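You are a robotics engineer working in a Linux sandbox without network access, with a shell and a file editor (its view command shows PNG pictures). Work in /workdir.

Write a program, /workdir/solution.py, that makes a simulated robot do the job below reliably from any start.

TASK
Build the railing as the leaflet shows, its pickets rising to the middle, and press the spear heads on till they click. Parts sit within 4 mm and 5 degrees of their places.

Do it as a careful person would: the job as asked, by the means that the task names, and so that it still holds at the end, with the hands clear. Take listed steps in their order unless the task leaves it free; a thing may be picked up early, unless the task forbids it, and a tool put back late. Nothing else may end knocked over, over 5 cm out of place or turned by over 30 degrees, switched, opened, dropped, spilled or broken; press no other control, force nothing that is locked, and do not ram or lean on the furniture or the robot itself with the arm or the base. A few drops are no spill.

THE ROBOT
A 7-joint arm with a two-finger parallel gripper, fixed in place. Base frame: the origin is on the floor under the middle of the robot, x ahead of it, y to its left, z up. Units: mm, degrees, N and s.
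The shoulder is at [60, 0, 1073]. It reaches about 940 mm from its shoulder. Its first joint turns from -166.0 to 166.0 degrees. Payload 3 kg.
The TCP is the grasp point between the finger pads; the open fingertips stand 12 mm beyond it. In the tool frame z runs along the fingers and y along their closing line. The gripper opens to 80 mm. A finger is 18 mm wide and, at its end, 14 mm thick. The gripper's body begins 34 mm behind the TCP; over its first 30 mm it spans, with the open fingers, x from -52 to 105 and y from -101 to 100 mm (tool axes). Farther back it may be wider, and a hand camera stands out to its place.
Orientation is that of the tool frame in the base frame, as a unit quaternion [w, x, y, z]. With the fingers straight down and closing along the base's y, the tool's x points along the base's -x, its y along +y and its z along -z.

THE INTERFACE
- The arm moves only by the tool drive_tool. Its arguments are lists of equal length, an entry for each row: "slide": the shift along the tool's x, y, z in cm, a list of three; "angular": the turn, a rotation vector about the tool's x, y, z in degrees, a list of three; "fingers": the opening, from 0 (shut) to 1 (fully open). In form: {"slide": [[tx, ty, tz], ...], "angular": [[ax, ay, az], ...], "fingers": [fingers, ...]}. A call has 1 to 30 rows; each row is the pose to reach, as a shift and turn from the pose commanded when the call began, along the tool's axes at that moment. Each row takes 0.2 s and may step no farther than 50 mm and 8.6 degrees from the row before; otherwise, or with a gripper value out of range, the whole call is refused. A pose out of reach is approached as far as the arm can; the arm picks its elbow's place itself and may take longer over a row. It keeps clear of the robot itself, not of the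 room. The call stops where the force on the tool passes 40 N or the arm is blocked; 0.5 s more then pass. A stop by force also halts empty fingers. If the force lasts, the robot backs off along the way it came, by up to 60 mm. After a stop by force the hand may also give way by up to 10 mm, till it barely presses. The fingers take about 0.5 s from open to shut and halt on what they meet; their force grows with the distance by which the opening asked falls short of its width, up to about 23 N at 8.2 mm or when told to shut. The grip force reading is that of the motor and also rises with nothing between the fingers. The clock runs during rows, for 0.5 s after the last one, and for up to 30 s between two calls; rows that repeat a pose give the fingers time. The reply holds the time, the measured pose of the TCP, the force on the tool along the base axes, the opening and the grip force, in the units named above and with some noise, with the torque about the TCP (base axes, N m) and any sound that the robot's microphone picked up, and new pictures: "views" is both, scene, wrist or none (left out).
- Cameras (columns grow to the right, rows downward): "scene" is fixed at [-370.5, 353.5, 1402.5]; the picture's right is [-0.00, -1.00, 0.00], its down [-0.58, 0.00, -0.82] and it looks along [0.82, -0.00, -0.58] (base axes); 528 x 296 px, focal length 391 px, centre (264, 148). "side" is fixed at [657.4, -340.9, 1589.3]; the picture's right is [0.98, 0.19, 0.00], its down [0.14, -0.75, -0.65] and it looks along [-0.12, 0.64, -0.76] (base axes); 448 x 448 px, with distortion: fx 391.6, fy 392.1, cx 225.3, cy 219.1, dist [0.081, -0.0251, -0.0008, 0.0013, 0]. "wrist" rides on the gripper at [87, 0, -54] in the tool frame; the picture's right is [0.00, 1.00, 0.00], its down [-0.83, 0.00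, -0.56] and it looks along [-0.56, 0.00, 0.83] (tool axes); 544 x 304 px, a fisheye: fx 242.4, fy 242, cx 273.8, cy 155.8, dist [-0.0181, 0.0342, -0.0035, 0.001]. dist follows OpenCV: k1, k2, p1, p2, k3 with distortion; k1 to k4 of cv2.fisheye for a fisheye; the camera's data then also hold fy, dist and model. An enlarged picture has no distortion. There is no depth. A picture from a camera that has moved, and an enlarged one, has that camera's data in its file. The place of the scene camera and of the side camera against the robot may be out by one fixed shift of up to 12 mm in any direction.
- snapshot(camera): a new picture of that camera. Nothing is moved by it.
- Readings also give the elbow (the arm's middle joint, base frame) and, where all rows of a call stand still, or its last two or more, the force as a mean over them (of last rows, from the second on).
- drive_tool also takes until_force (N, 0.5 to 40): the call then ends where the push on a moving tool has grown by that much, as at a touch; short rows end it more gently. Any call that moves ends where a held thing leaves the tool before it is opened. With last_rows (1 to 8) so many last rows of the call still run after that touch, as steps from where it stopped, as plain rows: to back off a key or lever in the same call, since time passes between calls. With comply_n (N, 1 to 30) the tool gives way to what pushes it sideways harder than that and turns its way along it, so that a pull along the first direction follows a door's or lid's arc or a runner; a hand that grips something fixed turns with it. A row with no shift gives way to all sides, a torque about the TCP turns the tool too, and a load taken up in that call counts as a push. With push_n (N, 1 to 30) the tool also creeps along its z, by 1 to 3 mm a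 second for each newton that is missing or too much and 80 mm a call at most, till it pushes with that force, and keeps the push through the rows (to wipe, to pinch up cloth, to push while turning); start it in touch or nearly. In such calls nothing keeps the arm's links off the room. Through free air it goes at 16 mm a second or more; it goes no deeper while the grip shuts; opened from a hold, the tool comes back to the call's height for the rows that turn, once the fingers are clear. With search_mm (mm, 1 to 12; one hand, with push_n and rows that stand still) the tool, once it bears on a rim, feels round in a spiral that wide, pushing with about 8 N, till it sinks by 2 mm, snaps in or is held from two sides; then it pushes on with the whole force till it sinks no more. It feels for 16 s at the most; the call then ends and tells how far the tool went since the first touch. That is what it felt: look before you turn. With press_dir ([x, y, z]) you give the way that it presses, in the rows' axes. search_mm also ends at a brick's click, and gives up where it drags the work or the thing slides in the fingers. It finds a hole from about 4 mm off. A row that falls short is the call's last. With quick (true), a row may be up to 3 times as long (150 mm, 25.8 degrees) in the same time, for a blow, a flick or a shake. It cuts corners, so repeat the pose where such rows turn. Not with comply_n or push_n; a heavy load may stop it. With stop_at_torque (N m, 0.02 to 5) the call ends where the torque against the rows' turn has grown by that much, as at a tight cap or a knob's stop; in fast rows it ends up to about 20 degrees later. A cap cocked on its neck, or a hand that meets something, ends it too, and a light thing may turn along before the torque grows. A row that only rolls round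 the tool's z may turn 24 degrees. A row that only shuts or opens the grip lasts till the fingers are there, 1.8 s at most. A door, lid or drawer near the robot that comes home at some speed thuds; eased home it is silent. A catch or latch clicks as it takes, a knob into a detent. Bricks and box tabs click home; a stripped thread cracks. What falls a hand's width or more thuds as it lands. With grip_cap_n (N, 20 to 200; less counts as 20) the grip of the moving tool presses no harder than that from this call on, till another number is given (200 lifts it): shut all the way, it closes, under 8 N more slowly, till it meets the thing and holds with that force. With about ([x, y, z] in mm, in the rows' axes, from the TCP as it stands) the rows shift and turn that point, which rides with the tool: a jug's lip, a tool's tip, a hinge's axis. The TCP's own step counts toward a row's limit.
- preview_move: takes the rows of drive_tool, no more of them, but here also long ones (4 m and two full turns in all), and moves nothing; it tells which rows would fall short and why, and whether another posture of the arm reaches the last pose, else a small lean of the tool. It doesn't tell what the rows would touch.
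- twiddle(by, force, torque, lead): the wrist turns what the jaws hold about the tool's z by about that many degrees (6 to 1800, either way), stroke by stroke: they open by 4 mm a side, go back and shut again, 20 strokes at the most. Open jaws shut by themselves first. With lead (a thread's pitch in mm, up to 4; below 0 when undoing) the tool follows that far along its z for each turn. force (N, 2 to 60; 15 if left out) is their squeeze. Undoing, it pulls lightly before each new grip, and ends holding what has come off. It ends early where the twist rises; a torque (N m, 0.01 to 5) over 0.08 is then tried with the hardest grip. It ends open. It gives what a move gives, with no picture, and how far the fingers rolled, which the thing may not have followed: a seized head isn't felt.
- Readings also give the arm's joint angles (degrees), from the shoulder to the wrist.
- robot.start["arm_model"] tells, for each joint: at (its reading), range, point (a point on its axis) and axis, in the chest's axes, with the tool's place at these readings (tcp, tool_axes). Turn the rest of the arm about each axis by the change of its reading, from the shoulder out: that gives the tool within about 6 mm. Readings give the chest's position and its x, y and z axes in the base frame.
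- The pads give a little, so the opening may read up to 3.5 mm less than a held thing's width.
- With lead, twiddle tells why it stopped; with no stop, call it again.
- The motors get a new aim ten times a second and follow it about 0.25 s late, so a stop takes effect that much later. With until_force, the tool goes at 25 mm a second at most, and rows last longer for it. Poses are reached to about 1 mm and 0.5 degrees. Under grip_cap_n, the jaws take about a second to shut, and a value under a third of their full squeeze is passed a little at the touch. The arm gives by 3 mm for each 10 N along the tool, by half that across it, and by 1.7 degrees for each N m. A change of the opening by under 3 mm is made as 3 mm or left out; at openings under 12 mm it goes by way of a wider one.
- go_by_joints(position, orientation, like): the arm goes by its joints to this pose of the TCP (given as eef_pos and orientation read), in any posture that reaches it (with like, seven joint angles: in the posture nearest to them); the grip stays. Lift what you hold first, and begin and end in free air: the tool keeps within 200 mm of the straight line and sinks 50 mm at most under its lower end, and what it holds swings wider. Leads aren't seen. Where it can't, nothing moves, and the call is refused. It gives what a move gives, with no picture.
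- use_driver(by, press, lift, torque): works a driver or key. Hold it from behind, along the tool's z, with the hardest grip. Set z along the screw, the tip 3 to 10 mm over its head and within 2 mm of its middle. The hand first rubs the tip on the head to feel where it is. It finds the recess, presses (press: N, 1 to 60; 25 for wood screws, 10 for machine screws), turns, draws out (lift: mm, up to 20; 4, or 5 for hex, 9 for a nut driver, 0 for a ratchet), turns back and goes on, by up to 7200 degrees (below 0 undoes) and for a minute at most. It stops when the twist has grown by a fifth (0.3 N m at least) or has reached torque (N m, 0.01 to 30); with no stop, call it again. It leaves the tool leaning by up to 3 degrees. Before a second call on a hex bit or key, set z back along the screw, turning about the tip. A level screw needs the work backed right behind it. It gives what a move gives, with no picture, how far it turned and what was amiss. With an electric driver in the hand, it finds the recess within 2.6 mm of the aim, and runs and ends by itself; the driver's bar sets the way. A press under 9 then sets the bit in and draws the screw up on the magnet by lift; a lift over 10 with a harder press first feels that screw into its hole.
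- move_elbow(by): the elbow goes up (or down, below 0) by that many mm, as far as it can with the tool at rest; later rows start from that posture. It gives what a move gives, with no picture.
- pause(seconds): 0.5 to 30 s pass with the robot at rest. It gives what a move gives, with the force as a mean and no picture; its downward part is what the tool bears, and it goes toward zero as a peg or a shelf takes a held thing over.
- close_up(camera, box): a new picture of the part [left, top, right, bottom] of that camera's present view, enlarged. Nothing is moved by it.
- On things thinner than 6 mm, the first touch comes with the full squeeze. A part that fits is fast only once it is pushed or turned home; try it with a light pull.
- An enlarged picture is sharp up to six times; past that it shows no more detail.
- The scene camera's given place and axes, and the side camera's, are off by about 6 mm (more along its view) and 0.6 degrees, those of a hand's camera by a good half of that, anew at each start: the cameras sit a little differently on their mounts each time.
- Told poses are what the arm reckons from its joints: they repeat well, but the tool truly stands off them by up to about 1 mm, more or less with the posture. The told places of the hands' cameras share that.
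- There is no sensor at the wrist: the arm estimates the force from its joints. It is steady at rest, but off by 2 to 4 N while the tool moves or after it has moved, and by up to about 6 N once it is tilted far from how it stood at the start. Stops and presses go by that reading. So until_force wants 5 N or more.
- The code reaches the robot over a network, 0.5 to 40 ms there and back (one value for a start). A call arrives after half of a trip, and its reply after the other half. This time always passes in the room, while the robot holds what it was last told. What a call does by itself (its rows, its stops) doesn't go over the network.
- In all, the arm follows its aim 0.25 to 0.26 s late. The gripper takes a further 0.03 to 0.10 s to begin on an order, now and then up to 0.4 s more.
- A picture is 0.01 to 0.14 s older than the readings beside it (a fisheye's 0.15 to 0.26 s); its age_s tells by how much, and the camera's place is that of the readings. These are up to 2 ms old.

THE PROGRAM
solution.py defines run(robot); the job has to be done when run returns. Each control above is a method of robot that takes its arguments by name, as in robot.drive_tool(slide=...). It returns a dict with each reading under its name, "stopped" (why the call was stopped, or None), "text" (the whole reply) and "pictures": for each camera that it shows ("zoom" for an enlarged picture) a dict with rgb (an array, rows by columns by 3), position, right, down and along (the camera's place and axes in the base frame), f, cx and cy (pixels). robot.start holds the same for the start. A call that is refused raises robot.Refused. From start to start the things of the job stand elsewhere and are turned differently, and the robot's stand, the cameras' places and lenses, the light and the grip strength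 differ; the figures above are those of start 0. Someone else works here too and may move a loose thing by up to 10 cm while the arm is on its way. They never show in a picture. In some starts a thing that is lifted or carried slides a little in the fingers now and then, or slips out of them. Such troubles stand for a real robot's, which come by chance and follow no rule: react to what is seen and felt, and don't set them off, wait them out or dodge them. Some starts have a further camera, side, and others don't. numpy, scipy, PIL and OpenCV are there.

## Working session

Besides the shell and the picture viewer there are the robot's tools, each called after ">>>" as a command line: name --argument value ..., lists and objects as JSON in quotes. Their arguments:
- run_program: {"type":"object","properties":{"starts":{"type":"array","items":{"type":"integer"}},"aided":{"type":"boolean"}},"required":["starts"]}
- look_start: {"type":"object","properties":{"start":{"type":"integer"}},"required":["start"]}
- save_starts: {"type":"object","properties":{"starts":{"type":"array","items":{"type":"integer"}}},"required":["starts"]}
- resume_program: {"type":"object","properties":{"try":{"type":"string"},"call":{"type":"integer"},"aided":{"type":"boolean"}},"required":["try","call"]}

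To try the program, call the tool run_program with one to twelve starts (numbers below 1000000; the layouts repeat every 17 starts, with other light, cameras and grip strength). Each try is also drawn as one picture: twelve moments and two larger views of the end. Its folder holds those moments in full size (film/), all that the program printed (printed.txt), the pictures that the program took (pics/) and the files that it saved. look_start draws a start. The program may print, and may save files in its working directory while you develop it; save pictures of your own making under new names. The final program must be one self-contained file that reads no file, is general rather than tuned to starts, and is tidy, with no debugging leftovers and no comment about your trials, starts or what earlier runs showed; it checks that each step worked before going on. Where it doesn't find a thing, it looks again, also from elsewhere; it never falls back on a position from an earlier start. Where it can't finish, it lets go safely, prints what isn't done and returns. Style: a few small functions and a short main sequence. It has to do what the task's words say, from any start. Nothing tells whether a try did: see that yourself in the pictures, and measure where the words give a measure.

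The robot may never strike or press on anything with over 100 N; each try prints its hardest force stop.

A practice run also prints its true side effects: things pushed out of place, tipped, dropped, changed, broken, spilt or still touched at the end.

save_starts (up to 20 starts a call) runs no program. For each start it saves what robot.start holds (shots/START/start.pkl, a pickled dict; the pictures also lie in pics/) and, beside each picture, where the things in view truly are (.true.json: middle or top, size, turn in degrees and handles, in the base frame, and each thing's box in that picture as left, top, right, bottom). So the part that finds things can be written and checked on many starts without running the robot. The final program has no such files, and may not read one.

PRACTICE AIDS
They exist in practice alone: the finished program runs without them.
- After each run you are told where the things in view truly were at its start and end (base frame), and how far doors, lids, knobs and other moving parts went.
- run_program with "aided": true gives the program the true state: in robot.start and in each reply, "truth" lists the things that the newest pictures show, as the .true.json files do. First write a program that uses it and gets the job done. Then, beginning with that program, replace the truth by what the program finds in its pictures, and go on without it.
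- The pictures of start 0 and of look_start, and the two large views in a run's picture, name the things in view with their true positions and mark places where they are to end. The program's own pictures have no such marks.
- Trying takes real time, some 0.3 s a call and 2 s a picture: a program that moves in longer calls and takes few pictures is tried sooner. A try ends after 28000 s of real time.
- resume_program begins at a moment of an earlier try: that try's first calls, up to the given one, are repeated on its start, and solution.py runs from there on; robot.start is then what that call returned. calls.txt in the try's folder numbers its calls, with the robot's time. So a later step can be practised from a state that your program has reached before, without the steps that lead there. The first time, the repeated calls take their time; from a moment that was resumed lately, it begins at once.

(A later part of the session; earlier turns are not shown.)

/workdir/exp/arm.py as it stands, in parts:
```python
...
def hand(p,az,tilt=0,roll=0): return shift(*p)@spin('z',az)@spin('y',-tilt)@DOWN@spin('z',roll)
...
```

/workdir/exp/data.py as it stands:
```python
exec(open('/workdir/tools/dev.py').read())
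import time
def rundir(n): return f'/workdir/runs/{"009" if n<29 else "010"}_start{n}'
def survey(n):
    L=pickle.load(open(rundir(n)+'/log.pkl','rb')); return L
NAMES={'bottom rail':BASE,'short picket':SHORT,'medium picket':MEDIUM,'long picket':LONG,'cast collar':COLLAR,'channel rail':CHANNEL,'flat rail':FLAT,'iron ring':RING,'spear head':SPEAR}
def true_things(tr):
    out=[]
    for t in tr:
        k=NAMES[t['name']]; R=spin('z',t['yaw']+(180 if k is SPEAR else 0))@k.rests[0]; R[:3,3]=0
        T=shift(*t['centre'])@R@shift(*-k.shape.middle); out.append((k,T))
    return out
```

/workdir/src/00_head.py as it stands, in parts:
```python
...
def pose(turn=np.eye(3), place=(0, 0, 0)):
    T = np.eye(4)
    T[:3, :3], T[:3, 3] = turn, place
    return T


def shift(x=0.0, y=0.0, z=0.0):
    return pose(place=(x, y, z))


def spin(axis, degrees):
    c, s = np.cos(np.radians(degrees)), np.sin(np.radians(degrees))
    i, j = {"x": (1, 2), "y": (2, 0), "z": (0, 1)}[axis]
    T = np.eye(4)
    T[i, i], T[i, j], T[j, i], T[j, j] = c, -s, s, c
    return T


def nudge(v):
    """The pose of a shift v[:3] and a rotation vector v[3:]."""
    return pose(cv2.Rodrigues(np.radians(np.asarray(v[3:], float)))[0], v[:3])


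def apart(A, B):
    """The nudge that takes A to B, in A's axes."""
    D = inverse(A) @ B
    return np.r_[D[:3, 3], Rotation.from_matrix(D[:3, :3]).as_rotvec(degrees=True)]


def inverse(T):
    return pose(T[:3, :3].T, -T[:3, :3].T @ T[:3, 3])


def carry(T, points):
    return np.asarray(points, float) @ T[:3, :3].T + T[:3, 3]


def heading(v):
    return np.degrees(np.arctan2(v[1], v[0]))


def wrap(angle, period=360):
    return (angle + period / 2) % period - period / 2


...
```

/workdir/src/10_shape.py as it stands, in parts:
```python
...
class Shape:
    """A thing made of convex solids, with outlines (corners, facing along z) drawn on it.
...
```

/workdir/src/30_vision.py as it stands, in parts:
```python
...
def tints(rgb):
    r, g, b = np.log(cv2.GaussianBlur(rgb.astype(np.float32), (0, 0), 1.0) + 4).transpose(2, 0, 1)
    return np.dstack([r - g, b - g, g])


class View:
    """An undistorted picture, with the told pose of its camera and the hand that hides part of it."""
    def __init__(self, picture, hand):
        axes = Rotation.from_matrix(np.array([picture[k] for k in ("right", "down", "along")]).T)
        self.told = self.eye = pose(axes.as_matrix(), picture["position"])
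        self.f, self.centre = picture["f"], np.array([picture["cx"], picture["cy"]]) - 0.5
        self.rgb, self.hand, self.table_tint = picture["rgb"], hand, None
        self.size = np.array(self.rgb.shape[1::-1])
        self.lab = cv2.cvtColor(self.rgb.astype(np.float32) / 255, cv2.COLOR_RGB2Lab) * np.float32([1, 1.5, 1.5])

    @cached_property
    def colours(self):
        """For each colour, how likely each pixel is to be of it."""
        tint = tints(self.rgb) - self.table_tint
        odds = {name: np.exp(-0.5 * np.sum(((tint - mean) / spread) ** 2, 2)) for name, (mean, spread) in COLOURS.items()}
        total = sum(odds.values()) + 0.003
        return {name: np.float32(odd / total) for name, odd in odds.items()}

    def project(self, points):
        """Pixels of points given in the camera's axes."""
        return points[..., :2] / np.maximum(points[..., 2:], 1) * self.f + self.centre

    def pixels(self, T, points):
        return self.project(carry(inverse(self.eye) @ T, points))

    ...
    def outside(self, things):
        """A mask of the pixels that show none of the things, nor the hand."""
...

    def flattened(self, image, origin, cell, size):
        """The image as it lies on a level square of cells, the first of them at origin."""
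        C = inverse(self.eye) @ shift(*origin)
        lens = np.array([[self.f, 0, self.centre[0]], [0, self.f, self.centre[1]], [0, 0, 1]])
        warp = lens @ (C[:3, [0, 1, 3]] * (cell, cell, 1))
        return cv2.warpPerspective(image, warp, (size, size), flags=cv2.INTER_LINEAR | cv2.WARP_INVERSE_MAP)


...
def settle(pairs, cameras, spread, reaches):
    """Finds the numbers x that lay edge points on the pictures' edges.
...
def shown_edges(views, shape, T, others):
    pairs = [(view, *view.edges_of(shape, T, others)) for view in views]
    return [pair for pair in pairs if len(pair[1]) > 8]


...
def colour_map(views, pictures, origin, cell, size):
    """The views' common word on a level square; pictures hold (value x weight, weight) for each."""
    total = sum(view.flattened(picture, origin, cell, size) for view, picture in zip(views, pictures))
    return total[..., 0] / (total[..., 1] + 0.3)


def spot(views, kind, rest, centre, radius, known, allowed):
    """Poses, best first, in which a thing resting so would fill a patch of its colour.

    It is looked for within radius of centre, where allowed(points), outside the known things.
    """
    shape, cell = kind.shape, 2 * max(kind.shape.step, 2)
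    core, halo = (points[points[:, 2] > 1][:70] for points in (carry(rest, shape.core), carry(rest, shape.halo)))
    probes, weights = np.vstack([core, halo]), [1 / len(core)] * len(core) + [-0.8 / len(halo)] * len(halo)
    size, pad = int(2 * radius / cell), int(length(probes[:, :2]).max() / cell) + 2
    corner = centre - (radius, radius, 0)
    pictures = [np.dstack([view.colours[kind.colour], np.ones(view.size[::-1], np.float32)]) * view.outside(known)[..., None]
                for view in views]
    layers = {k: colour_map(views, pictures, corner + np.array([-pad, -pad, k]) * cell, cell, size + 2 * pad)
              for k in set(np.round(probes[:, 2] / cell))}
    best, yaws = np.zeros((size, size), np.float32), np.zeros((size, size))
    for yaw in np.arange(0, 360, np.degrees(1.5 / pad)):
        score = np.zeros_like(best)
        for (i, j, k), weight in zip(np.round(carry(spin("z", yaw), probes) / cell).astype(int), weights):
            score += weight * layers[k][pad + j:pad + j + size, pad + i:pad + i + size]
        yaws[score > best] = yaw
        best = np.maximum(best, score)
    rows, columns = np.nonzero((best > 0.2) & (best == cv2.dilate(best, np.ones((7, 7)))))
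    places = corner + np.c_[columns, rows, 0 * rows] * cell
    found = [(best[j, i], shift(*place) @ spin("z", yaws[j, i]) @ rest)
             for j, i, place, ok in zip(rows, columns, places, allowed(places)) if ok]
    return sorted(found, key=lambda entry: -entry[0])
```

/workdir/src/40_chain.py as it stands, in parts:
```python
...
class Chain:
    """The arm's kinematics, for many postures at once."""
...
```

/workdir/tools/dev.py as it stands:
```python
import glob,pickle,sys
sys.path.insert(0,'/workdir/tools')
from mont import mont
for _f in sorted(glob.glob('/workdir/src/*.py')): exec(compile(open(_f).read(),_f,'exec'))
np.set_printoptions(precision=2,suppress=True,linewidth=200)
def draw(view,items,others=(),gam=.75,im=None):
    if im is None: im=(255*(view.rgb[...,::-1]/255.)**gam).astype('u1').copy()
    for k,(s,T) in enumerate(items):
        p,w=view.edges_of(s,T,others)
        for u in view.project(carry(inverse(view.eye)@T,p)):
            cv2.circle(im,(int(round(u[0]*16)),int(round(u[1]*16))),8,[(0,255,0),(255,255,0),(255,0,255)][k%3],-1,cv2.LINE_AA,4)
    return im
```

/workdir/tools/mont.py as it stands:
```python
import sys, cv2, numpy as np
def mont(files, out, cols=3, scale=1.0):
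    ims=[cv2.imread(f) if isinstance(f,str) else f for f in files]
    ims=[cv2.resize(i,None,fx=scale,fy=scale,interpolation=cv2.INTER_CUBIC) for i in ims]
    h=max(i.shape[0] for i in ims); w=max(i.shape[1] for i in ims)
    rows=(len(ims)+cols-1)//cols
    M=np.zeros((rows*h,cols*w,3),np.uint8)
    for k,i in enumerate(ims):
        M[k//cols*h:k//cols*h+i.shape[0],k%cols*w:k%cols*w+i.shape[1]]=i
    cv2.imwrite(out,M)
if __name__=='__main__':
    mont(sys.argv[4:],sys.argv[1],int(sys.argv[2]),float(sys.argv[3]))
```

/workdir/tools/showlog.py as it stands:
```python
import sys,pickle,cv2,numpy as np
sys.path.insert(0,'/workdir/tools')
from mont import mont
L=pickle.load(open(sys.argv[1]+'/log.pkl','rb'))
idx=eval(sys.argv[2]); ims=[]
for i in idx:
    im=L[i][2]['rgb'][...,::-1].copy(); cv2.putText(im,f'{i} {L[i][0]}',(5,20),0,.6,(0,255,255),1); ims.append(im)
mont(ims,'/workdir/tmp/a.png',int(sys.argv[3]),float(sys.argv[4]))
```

View /workdir/start0/pics/000_scene.png

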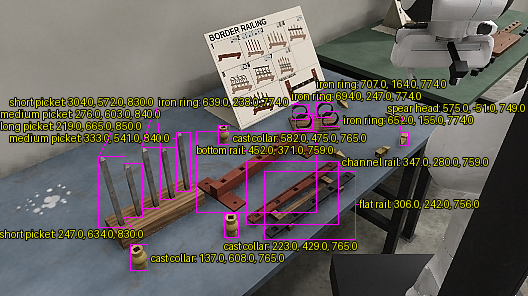

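```bash
cd /workdir && rm -f tmp/a.png && python tools/showlog.py runs/009_start17 "range(9)" 3 0.8 && ls runs && python -c "
import pickle
L=pickle.load(open('runs/009_start17/log.pkl','rb'))
print({k:(v if k!='rgb' else v.shape) for k,v in L[0][2].items()})
for t in L[2][3]: print(t)
s=pickle.load(open('shots/0/start.pkl','rb'))
print(s.keys()); print(s['arm_model']); print(s['text'])
"
```

```text
002_start0
004_start0
005_start0
006_start0
007_start0
007_start2
008_start0
009_start17
009_start18
009_start19
009_start20
009_start21
009_start22
009_start23
009_start24
009_start25
009_start26
009_start27
009_start28
010_start29
010_start30
010_start31
010_start32
010_start33
{'position': array([ 392. ,   30.1, 1273.2]), 'right': array([-9.220e-02,  9.958e-01,  2.000e-04]), 'down': array([0.8226, 0.0761, 0.5635]), 'along': array([ 0.5611,  0.0521, -0.8261]), 'f': 403.5, 'cx': 271.3, 'cy': 349.7, 'age_s': 0.184, 'rgb': (544, 544, 3)}
{'name': 'bottom rail', 'centre': [452.0, 371.0, 759.0], 'size': [320.0, 140.0, 38.0], 'yaw': -43.0, 'tilt': 0, 'foot_top_z': [740.0, 778.0]}
{'name': 'short picket', 'centre': [247.0, 634.0, 830.0], 'size': [10.0, 10.0, 170.0], 'yaw': -47.0, 'tilt': 0, 'foot_top_z': [745.0, 915.0]}
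{'name': 'medium picket', 'centre': [333.0, 541.0, 840.0], 'size': [10.0, 10.0, 190.0], 'yaw': -47.0, 'tilt': 0, 'foot_top_z': [745.0, 935.0]}
{'name': 'long picket', 'centre': [219.0, 665.0, 850.0], 'size': [10.0, 10.0, 210.0], 'yaw': -47.0, 'tilt': 0, 'foot_top_z': [745.0, 955.0]}
{'name': 'medium picket', 'centre': [276.0, 603.0, 840.0], 'size': [10.0, 10.0, 190.0], 'yaw': -47.0, 'tilt': 0, 'foot_top_z': [745.0, 935.0]}
{'name': 'short picket', 'centre': [304.0, 572.0, 830.0], 'size': [10.0, 10.0, 170.0], 'yaw': -47.0, 'tilt': 0, 'foot_top_z': [745.0, 915.0]}
{'name': 'cast collar', 'centre': [223.0, 429.0, 765.0], 'size': [30.0, 30.0, 50.0], 'yaw': -176.0, 'tilt': 0, 'foot_top_z': [740.0, 790.0]}
{'name': 'cast collar', 'centre': [582.0, 475.0, 765.0], 'size': [30.0, 30.0, 50.0], 'yaw': 114.0, 'tilt': 0, 'foot_top_z': [740.0, 790.0]}
{'name': 'cast collar', 'centre': [137.0, 608.0, 765.0], 'size': [30.0, 30.0, 50.0], 'yaw': -45.0, 'tilt': 0, 'foot_top_z': [740.0, 790.0]}
{'name': 'channel rail', 'centre': [347.0, 280.0, 759.0], 'size': [300.0, 24.0, 10.0], 'yaw': -47.0, 'tilt': 0, 'foot_top_z': [754.0, 764.0]}
{'name': 'flat rail', 'centre': [306.0, 242.0, 756.0], 'size': [300.0, 24.0, 5.0], 'yaw': -47.0, 'tilt': 0, 'foot_top_z': [754.0, 759.0]}
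{'name': 'iron ring', 'centre': [639.0, 238.0, 774.0], 'size': [51.0, 51.0, 12.0], 'yaw': -81.0, 'tilt': 90, 'foot_top_z': [748.0, 799.0]}
{'name': 'iron ring', 'centre': [694.0, 247.0, 774.0], 'size': [51.0, 51.0, 12.0], 'yaw': -81.0, 'tilt': 90, 'foot_top_z': [748.0, 799.0]}
{'name': 'iron ring', 'centre': [652.0, 155.0, 774.0], 'size': [51.0, 51.0, 12.0], 'yaw': -81.0, 'tilt': 90, 'foot_top_z': [748.0, 799.0]}
{'name': 'iron ring', 'centre': [707.0, 164.0, 774.0], 'size': [51.0, 51.0, 12.0], 'yaw': -81.0, 'tilt': 90, 'foot_top_z': [748.0, 799.0]}
{'name': 'spear head', 'centre': [575.0, -51.0, 749.0], 'size': [18.0, 18.0, 58.0], 'yaw': -25.0, 'tilt': 89, 'foot_top_z': [739.0, 758.0]}
dict_keys(['stopped', 'text', 'clock', 'eef_pos', 'orientation', 'force', 'torque', 'finger_gap', 'finger_force', 'joint angles', 'elbow', 'chest position', 'chest axes', 'pictures', 'arm_model'])
{'at': [-1.85, -28.25, -1.34, 155.91, -0.78, 52.28, -2.54], 'range': [[-164.0, 164.0], [-99.0, 99.0], [-164.0, 164.0], [6.0, 174.0], [-164.0, 164.0], [-33.0, 179.0], [-209.0, 119.0]], 'point': [[60.0, 0.0, 0.0], [60.0, 0.0, 0.0], [-89.5, 4.8, 278.4], [-16.9, 0.6, 317.4], [337.0, -16.3, 148.0], [337.0, -16.3, 148.0], [425.0, -20.2, 41.1]], 'axis': [[0.0, 0.0, 1.0], [0.0323, 0.9995, 0.0], [-0.4731, 0.0153, 0.8809], [0.053, 0.9985, 0.0111], [0.7908, -0.0351, -0.6111], [0.0447, 0.999, 0.0003], [0.0008, 0.0003, -1.0]], 'slides': [False, False, False, False, False, False, False], 'tcp': [425.1, -20.2, -58.9], 'tool_axes': [[-1.0, 0.0004, -0.0008], [0.0004, 1.0, 0.0003], [0.0008, 0.0003, -1.0]]}
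clock: 0.0
eef_pos: [425.2, -20.2, 1014.1]
orientation: [0.0, 0.0, 1.0, 0.0]
force: [0.0, 0.0, 0.0]
torque: [0.0, 0.0, 0.0]
finger_gap: 80.1
finger_force: 0.1
joint angles: [-1.9, -28.2, -1.3, 155.9, -0.8, 52.3, -2.5]
elbow: [-17.0, 0.8, 1389.9]
chest position: [-0.1, -0.1, 1073.0]
chest axes: [[1.0, 0.0, 0.0], [0.0, 1.0, 0.0], [0.0, 0.0, 1.0]]
```

View /workdir/tmp/a.png

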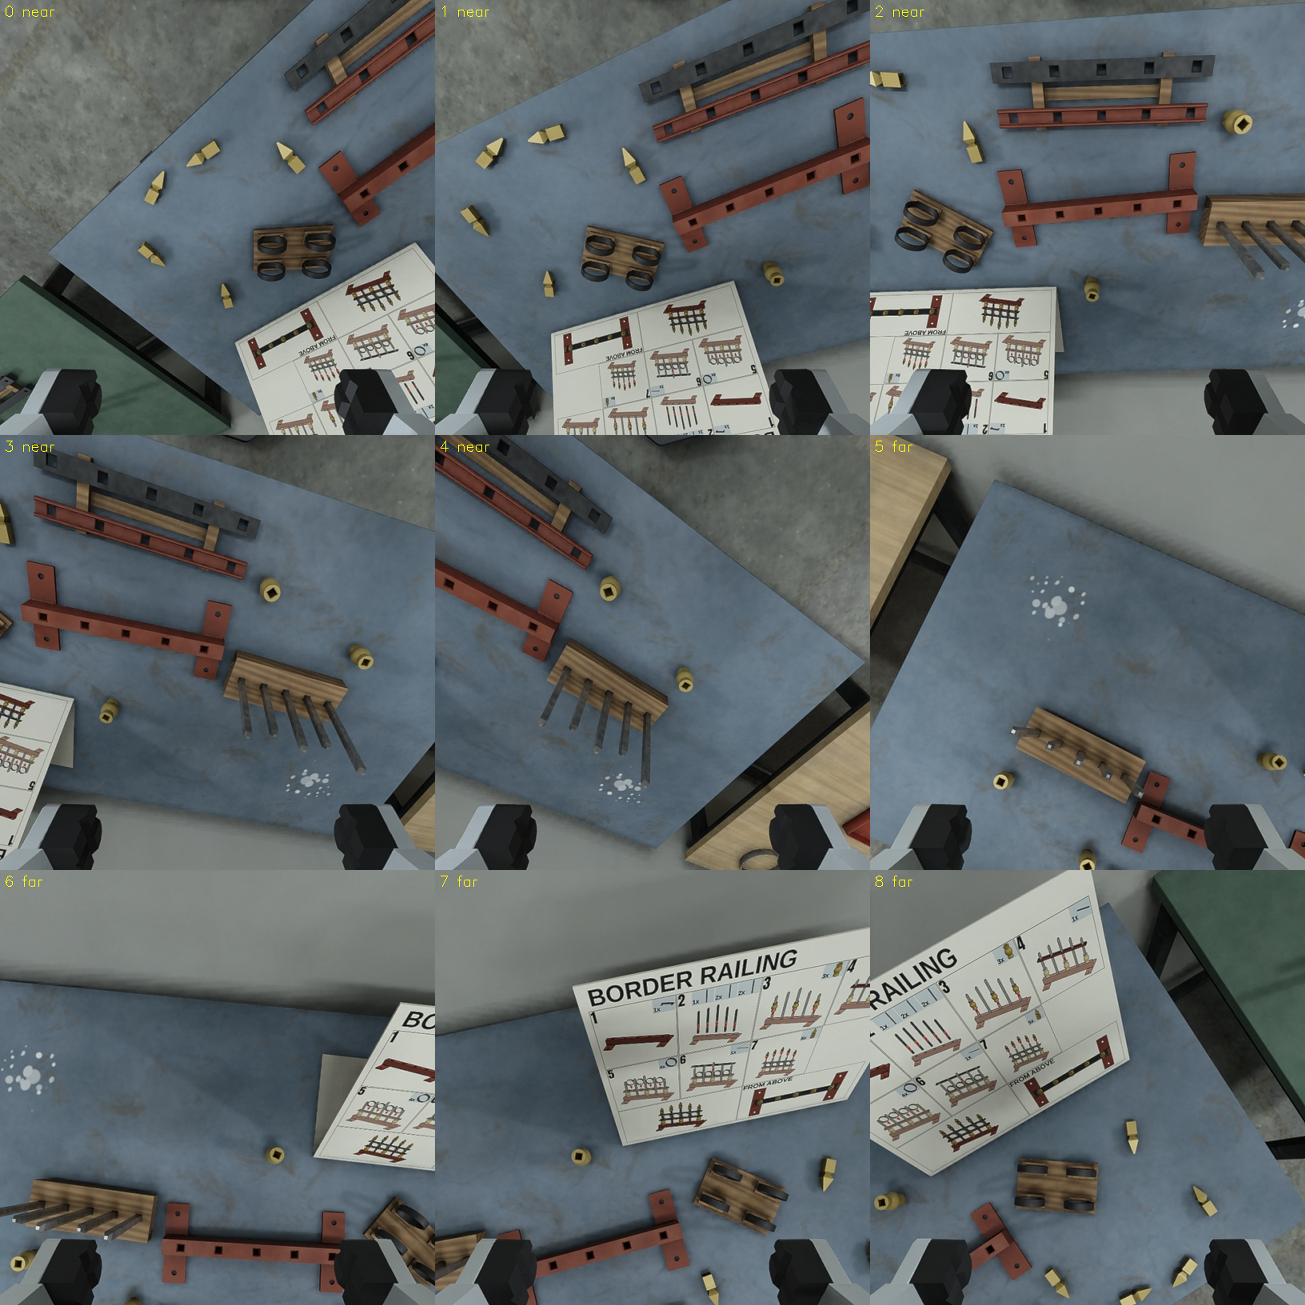

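```bash
cd /workdir && cat > src/25_hand.py <<'EOF'


@cache
def hand_shape(opening):
    """The gripper with its camera, in the tool's axes; the two fingers come first."""
    half = opening / 2
    fingers = [np.vstack([box(-9, 9, s * half, s * (half + 14), -6, 12), box(-10.5, 10.5, s * (half + 3), s * (half + 26), -40, -30)])
               for s in (1, -1)]
    body = np.vstack([box(-20, 20, -101, 100, -34, -34), box(-32, 32, -104, 102, -126, -85)])
    camera = carry(shift(87, 0, -54) @ spin("y", -34.3), box(-14, 14, -14, 14, -30, 0))
    stalk = np.vstack([box(20, 30, -9, 9, -112, -94), box(86, 104, -9, 9, -84, -68)])
    return Shape([*fingers, body, box(-52, -25, -21, 21, -88, -44), camera, stalk], step=6.0)
EOF
cat > exp/h1.py <<'EOF'
exec(open('/workdir/exp/data.py').read())
for n in list(range(17,34)):
    s=pickle.load(open(f'/workdir/shots/{n%17}/start.pkl','rb'))
    ch=Chain(s); print(n%17,ch.shoulder,s['eef_pos'],list(s['pictures']),np.array(s['pictures']['scene']['position']))
L=survey(17); tag,M,p,tr=L[2]
v=View(p,(hand_shape(80),M))
def wire(v,shape,T,im):
    for sol in shape.solids:
        c=carry(inverse(v.eye)@T,sol)
        if c[:,2].min()>5:
            cv2.polylines(im,[cv2.convexHull(v.project(c).round().astype(np.int32))],True,(0,255,0),1)
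    return im
ims=[wire(v,*v.hand,p['rgb'][...,::-1].copy())]
for run in ('007_start0','008_start0'):
    L=pickle.load(open(f'/workdir/runs/{run}/log.pkl','rb'))
    print(run,[(i,l[0],l[2]['f']) for i,l in enumerate(L)])
EOF
python exp/h1.py
```

```text
0 [  59.9   -0.1 1073. ] [425.2, -20.2, 1014.1] ['scene', 'wrist', 'side'] [-370.5  353.5 1402.5]
1 [  60.2    0.1 1073.1] [144.1, 491.0, 1083.9] ['scene', 'wrist', 'side'] [ 551.4 -644.  2256. ]
2 [  60.1   -0.1 1073.1] [132.8, 437.3, 1053.7] ['scene', 'wrist', 'side'] [ 617.8 -139.2 1672. ]
3 [  60.     0.1 1073. ] [403.4, 237.9, 1046.6] ['scene', 'wrist', 'side'] [-694.4  911.2 1561.2]
4 [  60.     0.2 1072.8] [454.3, 170.6, 1026.2] ['scene', 'wrist', 'side'] [-178.7  514.2 1631.9]
5 [  60.     0.1 1073.1] [38.9, 503.9, 1104.1] ['scene', 'wrist', 'side'] [ 722.3 -384.1 1407.8]
6 [  60.    -0.1 1072.9] [90.2, 363.6, 1067.3] ['scene', 'wrist', 'side'] [ 498.4 -259.7 1616.1]
7 [  59.8   -0.1 1073. ] [188.2, 433.9, 1054.2] ['scene', 'wrist', 'side'] [ 325.7 -727.5 1610.9]
8 [  59.9    0.1 1072.9] [7.3, 414.1, 1031.8] ['scene', 'wrist', 'side'] [ 470.7 -344.2 1615.6]
9 [  60.1    0.1 1073. ] [389.1, 290.1, 1020.3] ['scene', 'wrist', 'side'] [ 253.4 -510.9 1488.2]
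10 [  59.8     0.02 1073.  ] [372.0, -167.4, 1075.2] ['scene', 'wrist', 'side'] [   5.5  805.3 1899.4]
11 [  60.1   -0.1 1073. ] [398.6, 130.0, 1055.7] ['scene', 'wrist', 'side'] [-247.3  579.2 1419.7]
12 [  60.1    0.  1072.9] [446.7, 230.0, 1048.8] ['scene', 'wrist', 'side'] [-404.1  468.4 1883.3]
13 [  60.1    0.  1073. ] [128.9, 389.5, 1033.6] ['scene', 'wrist', 'side'] [ 846.2 -259.3 1627.7]
14 [  60.1    0.  1073. ] [348.9, 337.1, 1102.2] ['scene', 'wrist', 'side'] [-266.3  407.5 1551.6]
15 [  60.1    0.1 1072.9] [434.8, 3.8, 1023.0] ['scene', 'wrist', 'side'] [ 281.1 -585.5 1546.4]
16 [  59.8   -0.1 1073. ] [382.5, -41.7, 1057.9] ['scene', 'wrist', 'side'] [ 356.9 -667.1 1639.1]
007_start0 [(0, 'collar', 598.3), (1, 'side', 788.9), (2, 'collar', 598.3), (3, 'side', 789.2), (4, 'collar', 598.3), (5, 'side', 790.6), (6, 'chan', 272.7), (7, 'chan', 1170.2), (8, 'chan', 1170.2), (9, 'ring', 369.4), (10, 'ring', 1170.2), (11, 'ring', 369.5), (12, 'ring', 1170.2), (13, 'ring', 369.5), (14, 'ring', 1170.2), (15, 'ring', 369.5), (16, 'ring', 1170.2), (17, 'flat', 1170.2), (18, 'spear', 598.3), (19, 'spear', 808.6), (20, 'spear', 806.1), (21, 'spear', 898.4), (22, 'all', 1170.2)]
008_start0 [(0, 'base', 247.9), (1, 'spear', 641.3), (2, 'spear', 598.3), (3, 'spear', 840.1), (4, 'spear', 847.7), (5, 'spear', 820.1), (6, 'spear', 816.2), (7, 'spear', 816.2), (8, 'spear', 856.1), (9, 'all', 1170.2), (10, 'tip', 933.3)]
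```

```bash
cd /workdir && cat > exp/h1.py <<'EOF'
exec(open('/workdir/exp/data.py').read())
L=survey(17); tag,M,p,tr=L[2]
v=View(p,(hand_shape(80),M))
def wire(v,shape,T,im):
    for sol in shape.solids[:3]:
        c=carry(inverse(v.eye)@T,sol)
        if c[:,2].min()>5:
            cv2.polylines(im,[cv2.convexHull(v.project(c).round().astype(np.int32))],True,(0,255,0),1)
    return im
ims=[wire(v,*v.hand,p['rgb'][...,::-1].copy())]
L=pickle.load(open(f'/workdir/runs/007_start0/log.pkl','rb'))
for i,g in ((0,24),(6,24),(9,12),(18,17)):
    tag,M,p,tr=L[i]; v=View(p,(hand_shape(g),M)); ims.append(wire(v,*v.hand,p['rgb'][...,::-1].copy()))
L=pickle.load(open(f'/workdir/runs/008_start0/log.pkl','rb'))
tag,M,p,tr=L[2]; v=View(p,(hand_shape(17),M)); ims.append(wire(v,*v.hand,p['rgb'][...,::-1].copy()))
mont(ims,'/workdir/tmp/a.png',3,0.8)
EOF
rm -f tmp/a.png; python exp/h1.py
```

```text
(no output)
```

View /workdir/tmp/a.png

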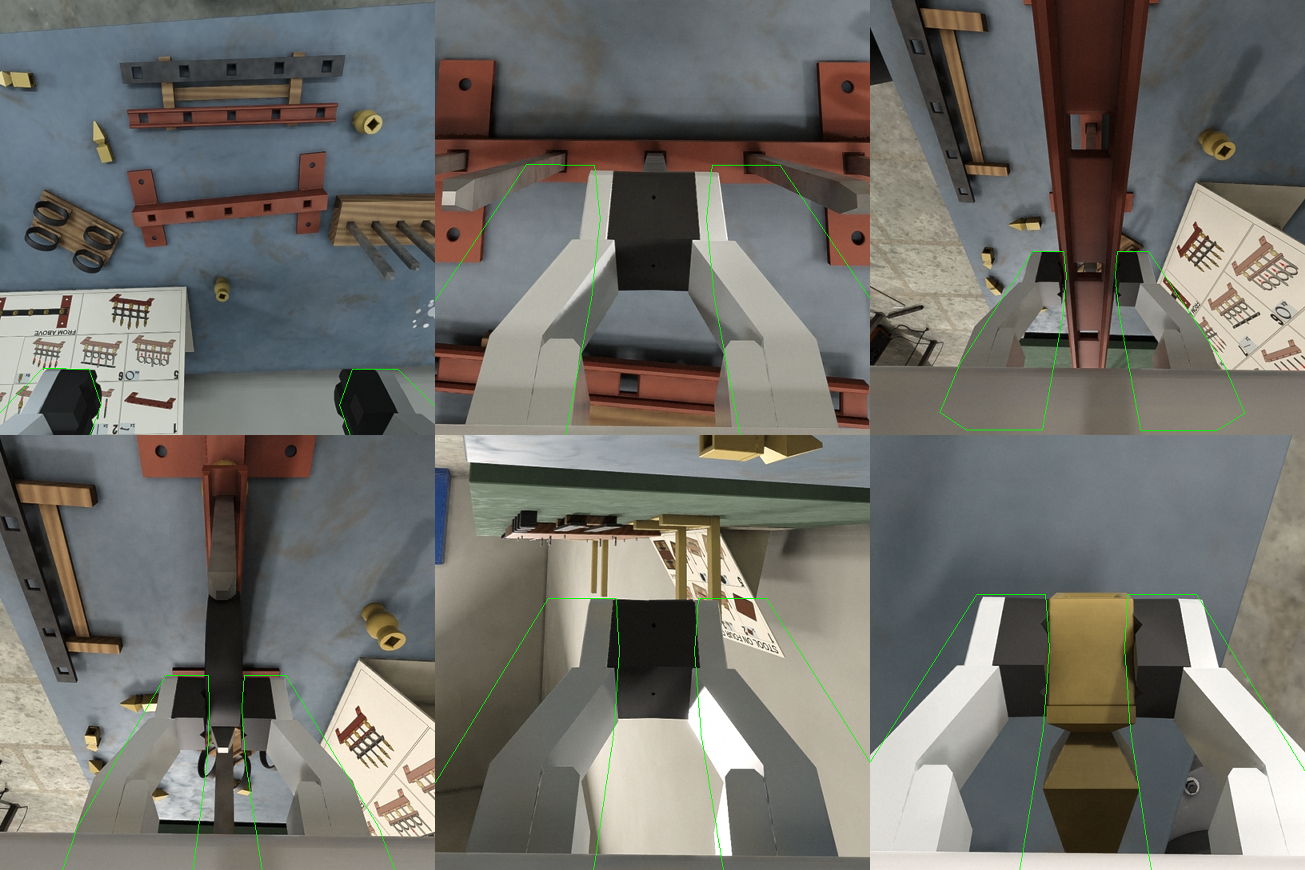

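```bash
cd /workdir && cat > src/25_hand.py <<'EOF'
LENS = shift(87, 0, -54) @ spin("y", -34.26) @ spin("z", 90)        # the wrist camera in the tool's axes
FITTINGS = Shape([box(-52, -25, -21, 21, -88, -44), carry(LENS, box(-14, 14, -14, 14, -30, 0)),
                  np.vstack([box(20, 30, -9, 9, -112, -94), box(86, 104, -9, 9, -84, -68)])], step=6.0)


@cache
def gripper(opening):
    """The fingers and the body behind them, in the tool's axes."""
    half = opening / 2
    fingers = [np.vstack([box(-9, 9, s * half, s * (half + 14), -6, 12),
                          box(-10.5, 10.5, s * (half + 3), s * (half + 26), -40, -30)]) for s in (1, -1)]
    return Shape([*fingers, np.vstack([box(-20, 20, -101, 100, -34, -34), box(-32, 32, -104, 102, -126, -85)])], step=6.0)


EOF
cat > src/35_table.py <<'EOF'
# ---------------------------------------------------------------- the table and what is on it

class Thing:
    """Something on the table; unpacks as its shape and its pose."""

    def __init__(self, kind, T):
        self.kind, self.T, self.place = kind, T, None

    def __iter__(self):
        return iter((self.kind.shape, self.T))

    @property
    def middle(self):
        return carry(self.T, self.kind.shape.middle)


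class Table:
    """The table top as the views show it round a point near its middle: height, tint and outline."""

    def __init__(self, views, near):
        heights = near[2] + np.arange(-150, 151, 5)
        self.centre = max((np.array([*near[:2], z]) for z in heights), key=lambda at: self.accord(views, at))
        patch = np.concatenate([view.flattened(np.dstack([tints(view.rgb), view.outside([])]), self.centre - (200, 200, 0), 5, 80)
                                for view in views]).reshape(-1, 4)
        self.tint = np.median(patch[patch[:, 3] == 1, :3], 0)
        for view in views:
            view.table_tint = self.tint
        origin, cell, size = self.centre - (1000, 1000, 0), 5, 400
        top = colour_map(views, [view.weighted("table", []) for view in views], origin, cell, size) > 0.5
        _, patches, stats, _ = cv2.connectedComponentsWithStats(cv2.morphologyEx(np.uint8(top), cv2.MORPH_OPEN, np.ones((3, 3))))
        middle, sides, angle = cv2.minAreaRect(cv2.findNonZero(np.uint8(patches == 1 + stats[1:, 4].argmax())))
        self.T, self.half = shift(*origin) @ shift(*np.array(middle) * cell) @ spin("z", angle), np.array(sides) * cell / 2

    @staticmethod
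    def accord(views, centre):
        """How well the views agree on what lies in the level plane through centre."""
        layers = np.array([view.flattened(view.detail, centre - (400, 400, 0), 4, 200) for view in views])
        return np.sum(layers.sum(0) ** 2) / (np.sum(layers ** 2) + 1e-6)

    def inset(self, points):
        """How far within the table's outline the points lie."""
        return np.min(self.half - abs(carry(inverse(self.T), points)[..., :2]), -1)


def calibrate(views, thing, mount, reaches):
    """Refines the camera's mounting and the pose of an upright thing that the views show."""
    for reach in reaches:
        pairs = shown_edges(views, *thing, [])
        eyes = [inverse(view.eye) @ thing.T for view, _, _ in pairs]
        x, support = settle(pairs, lambda x: nudge(x[:6]) @ eyes @ nudge((*x[6:9], 0, 0, x[9])),
                            (3, 3, 3, 0.4, 0.4, 0.4, 10, 10, 10, 3), (reach, reach))
        mount, thing.T = mount @ inverse(nudge(x[:6])), thing.T @ nudge((*x[6:9], 0, 0, x[9]))
        for view in views:
            view.eye = view.told @ mount
    return mount, support
EOF
python - <<'EOF'
import re
s=open('/workdir/src/30_vision.py').read()
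s=s.replace('''    def project(self, points):''','''    @cached_property
    def detail(self):
        """The fine pattern of light and dark, outside the hand."""
        light = self.lab[..., 0]
        return np.tanh((cv2.GaussianBlur(light, (0, 0), 1.5) - cv2.GaussianBlur(light, (0, 0), 5)) / 1.5) * self.outside([])

    def project(self, points):''')
s=s.replace('''    def flattened(self, image''','''    def weighted(self, colour, things):
        """The colour's likelihood times the mask of what is outside the things, and that mask."""
        mask = self.outside(things)
        return np.dstack([self.colours[colour] * mask, mask])

    def flattened(self, image''')
s=s.replace('''    pictures = [np.dstack([view.colours[kind.colour], np.ones(view.size[::-1], np.float32)]) * view.outside(known)[..., None]
                for view in views]
''','''    pictures = [view.weighted(kind.colour, known) for view in views]
''')
open('/workdir/src/30_vision.py','w').write(s)
EOF
cat > exp/s1.py <<'EOF'
exec(open('/workdir/exp/data.py').read())
ims=[]
for n in range(17,34):
    L=survey(n); t0=time.time()
    views=[View(p,(gripper(80),M)) for tag,M,p,tr in L]
    M=L[2][1]; az=heading(M[:3,3]-[60,0,0]); near=np.array([60+560*np.cos(np.radians(az)),560*np.sin(np.radians(az)),790.])
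    tb=Table(views,near); t1=time.time()
    c=spot(views,BASE,BASE.rests[0],tb.centre,450,[],lambda p:tb.inset(p)>0); t2=time.time()
    truth=[T for l in L for k,T in true_things(l[3]) if k is BASE][0]
    b=Thing(BASE,c[0][1]); e0=apart(truth,b.T)
    mount,sup=calibrate(views,b,np.eye(4),(6,4,3,2,1.5,1,.7,.5)); e=apart(truth,b.T)
    print(n,tb.centre[2],tb.tint,tb.half,'spot',np.array([s for s,_ in c[:2]]),e0[:2],wrap(e0[5],180).round(1),'cal',e[:3],wrap(e[5],180).round(1),round(sup,2),apart(np.eye(4),mount),np.array([t1-t0,t2-t1,time.time()-t2]))
EOF
python exp/s1.py
```

```text
17 730.0 [-0.14  0.1   4.55] [352.81 654.41] spot [0.59 0.58] [ -21.98 -138.29] -4.5 cal [ -27.21 -132.93  -35.33] -4.1 0.36 [ 0.62  0.36  2.9   0.09 -0.15  0.31] [2.09 1.59 1.47]
18 755.0 [-0.05  0.02  4.68] [346.48 643.47] spot [0.59 0.53] [ 7.27 -3.08] 2.3 cal [-0.22 -1.38  7.14] -0.2 0.71 [-3.59 -3.08 -2.54 -0.23  0.37 -0.18] [1.98 1.8  1.88]
19 750.0 [-0.1   0.12  4.53] [351.79 648.77] spot [0.59 0.51] [ 4.89 -1.5 ] -0.2 cal [-0.87  0.05 -3.08] -0.1 0.52 [-10.55  -4.55  10.33  -0.22   0.62  -0.22] [1.85 1.54 2.2 ]
20 740.0 [-0.08  0.05  4.55] [355.32 659.38] spot [0.55 0.48] [-5.02  2.6 ] 0.7 cal [-0.67 -5.65 19.79] -0.5 0.66 [  5.17  13.74 -14.     0.59  -0.48   0.68] [2.15 2.17 2.19]
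21 740.0 [-0.06 -0.    4.5 ] [355.32 652.31] spot [0.55 0.53] [1.89 1.21] -0.3 cal [-1.77 -2.65  3.94] -0.0 0.7 [-1.52 10.01 -4.35  0.58 -0.13 -0.21] [2.18 2.03 2.68]
22 755.0 [-0.1   0.06  4.49] [348.25 647.  ] spot [0.57 0.51] [-4.9   2.85] 3.0 cal [ 2.45  2.09 10.14] 0.3 0.7 [-12.03   8.15  -4.82   0.8    0.6   -0.04] [2.54 2.05 2.47]
23 720.0 [-0.06  0.01  4.4 ] [360.62 659.38] spot [0.56 0.55] [15.57  4.06] 1.3 cal [ 0.44  1.15 -2.81] 0.1 0.67 [-0.74  4.83 -4.65 -0.28  0.01 -0.23] [1.96 2.29 2.37]
24 765.0 [-0.07  0.06  4.63] [335.88 634.63] spot [0.58 0.53] [-10.15   6.26] 0.7 cal [0.56 1.08 1.49] -0.4 0.74 [ 0.15  0.95 -5.32  0.62 -0.36  0.06] [2.11 1.93 2.19]
25 740.0 [-0.15  0.13  4.59] [353.55 654.07] spot [0.58 0.52] [-9.93  4.84] -0.3 cal [-0.29  1.59 -3.19] 0.3 0.63 [ 1.38 11.55 -2.91  0.96 -0.11  0.04] [1.91 1.51 1.92]
26 755.0 [-0.04 -0.04  4.56] [637.5 340. ] spot [0.54 0.53] [-6.85 -2.79] 2.9 cal [-0.05 -1.41  2.29] 0.6 0.74 [-1.77  2.22 -8.69  0.58  0.24 -0.87] [1.79 1.52 1.83]
27 740.0 [-0.08  0.07  4.61] [650.  352.5] spot [0.58 0.53] [-4.74 -4.55] 0.7 cal [-0.78 -1.95 -3.73] 0.2 0.74 [-3.28  2.23 -1.58  0.19  0.39 -0.08] [1.94 1.74 2.08]
28 750.0 [-0.09  0.11  4.49] [346.48 641.7 ] spot [0.6  0.51] [ 0.15 -1.89] 1.8 cal [-0.57 -1.09 -5.22] 0.5 0.63 [-2.05 -1.05 -2.32  0.16  0.04 -0.03] [2.2  1.79 2.16]
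29 745.0 [-0.02  0.01  4.49] [350.02 647.  ] spot [0.6 0.5] [15.13 -0.74] 0.1 cal [19.15  0.37 -4.28] -0.3 0.51 [-3.52  1.94 -2.19  0.29  0.12  0.17] [1.83 1.99 2.47]
30 745.0 [-0.06  0.03  4.75] [352.92 650.75] spot [0.6  0.55] [-2.84  0.22] -0.1 cal [ 0.98 -0.28  0.19] -0.3 0.72 [ 0.56  4.59  4.73  0.26  0.19 -0.46] [1.94 1.46 1.93]
31 745.0 [-0.04  0.04  4.51] [348.25 647.  ] spot [0.59 0.53] [4.94 0.98] 0.2 cal [ 1.24 -1.47 -1.26] 0.2 0.72 [ 0.34 -0.79 -2.77 -0.02 -0.29 -0.2 ] [2.12 1.83 2.19]
32 740.0 [-0.06  0.06  4.58] [650.  352.5] spot [0.58 0.55] [3.86 2.  ] -1.4 cal [ 1.51 -2.34  6.41] -0.1 0.71 [ 2.55 11.11 -5.29  0.74 -0.57  0.08] [1.93 1.43 2.01]
33 735.0 [-0.09  0.07  4.52] [655.61 356.03] spot [0.57 0.54] [-2.66  4.27] 1.0 cal [-0.03  1.26  1.4 ] -0.3 0.71 [-1.48  2.34  1.28 -0.17  0.1  -0.29] [1.9  1.62 1.87]
```

```bash
cd /workdir && cat > exp/s2.py <<'EOF'
exec(open('/workdir/exp/data.py').read())
print(pickle.load(open('/workdir/tmp/fix0.pkl','rb')))
out={}
for n in range(17,34):
    L=survey(n)
    views=[View(p,(gripper(80),M)) for tag,M,p,tr in L]
    th={}
    for l in L:
        for k,T in true_things(l[3]): th[(k.name,tuple(T[:3,3].round()))]=Thing(k,T)
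    th=list(th.values()); use=[t for t in th if t.kind in (BASE,COLLAR,FLAT,CHANNEL,SHORT,LONG,MEDIUM)]
    P=[(t,p) for t in use for p in shown_edges(views,*t,[o for o in th if o is not t])]
    eyes=np.array([inverse(p[0].told)@t.T for t,p in P])
    x,sup=settle([p for t,p in P],lambda x:nudge(x)@eyes,(6,6,6,1,1,1),(5,4,3,2,1.5,1,1,.7,.7))
    out[n]=inverse(nudge(x))
    print(n,apart(np.eye(4),out[n]),round(sup,2),apart(LENS,inverse(L[0][1])@views[0].told),views[0].f)
pickle.dump(out,open('/workdir/tmp/mounts.pkl','wb'))
EOF
python exp/s2.py
```

```text
[-0.05 -1.05  0.27 -0.16  1.44 -2.34  0.03 -0.34 -0.23]
17 [-1.92  0.23 -4.37 -0.37  0.32 -0.17] 0.62 [-0.57  0.36  0.88  0.08  0.02 -0.01] 403.5
18 [ 1.36 -0.54  4.5   0.24 -0.08 -0.1 ] 0.62 [-0.42  0.69  0.9   0.12  0.   -0.15] 403.5
19 [-0.13  2.74  8.45  0.34 -0.2  -0.  ] 0.47 [-0.97 -0.86  0.07 -0.02  0.04 -0.04] 403.5
20 [ 3.18  3.16  3.64  0.04 -0.08  0.47] 0.51 [-0.65  0.08  0.56  0.08  0.1   0.04] 403.5
21 [ 8.69  3.69  3.27  0.13 -0.9  -0.07] 0.45 [ 0.68 -0.26  0.44  0.11  0.02  0.08] 403.5
22 [-0.44  5.55  1.39  0.83 -0.47 -0.09] 0.54 [ 0.64 -0.05  0.56  0.04  0.03  0.07] 403.5
23 [ 1.01  8.1  -4.2   0.03 -0.16 -0.22] 0.61 [-0.54  0.36  0.39  0.1  -0.02 -0.01] 403.5
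24 [ 0.16 -1.27 -1.82  0.45 -0.31  0.14] 0.64 [ 0.86 -0.08  0.55  0.03 -0.01 -0.05] 403.5
25 [-0.42  3.09 -1.84  0.03  0.12 -0.01] 0.57 [-0.38 -0.25  0.16  0.03 -0.07  0.16] 403.5
26 [-2.47  6.2  -5.11  1.01  0.26 -0.77] 0.59 [-1.01 -0.23  0.11  0.05  0.06 -0.01] 403.5
27 [-3.61  2.08 -3.83  0.11  0.36 -0.04] 0.6 [-0.51  0.89  1.01 -0.01  0.01 -0.02] 403.5
28 [-2.34 -0.15 -3.14  0.11 -0.06  0.12] 0.5 [-0.32 -0.54  0.25  0.02  0.02  0.19] 403.5
29 [-3.08  3.98 -4.49  0.27  0.32  0.01] 0.54 [-0.96  0.29  1.06  0.06  0.01 -0.14] 403.5
30 [ 1.08  3.73  6.51  0.2   0.11 -0.62] 0.63 [ 0.3  -1.16  0.07  0.06 -0.11  0.03] 403.5
31 [-0.6  -0.45 -1.22  0.01 -0.25 -0.26] 0.59 [-0.74  0.06  0.64  0.   -0.03 -0.07] 403.5
32 [ 1.7   3.43  2.2   0.14 -0.52  0.06] 0.6 [-0.79 -0.04  0.72 -0.01 -0.02 -0.01] 403.5
33 [ 1.61  0.81  2.03 -0.16 -0.08 -0.45] 0.55 [ 0.74 -0.05  1.   -0.04 -0.03  0.14] 403.5
```

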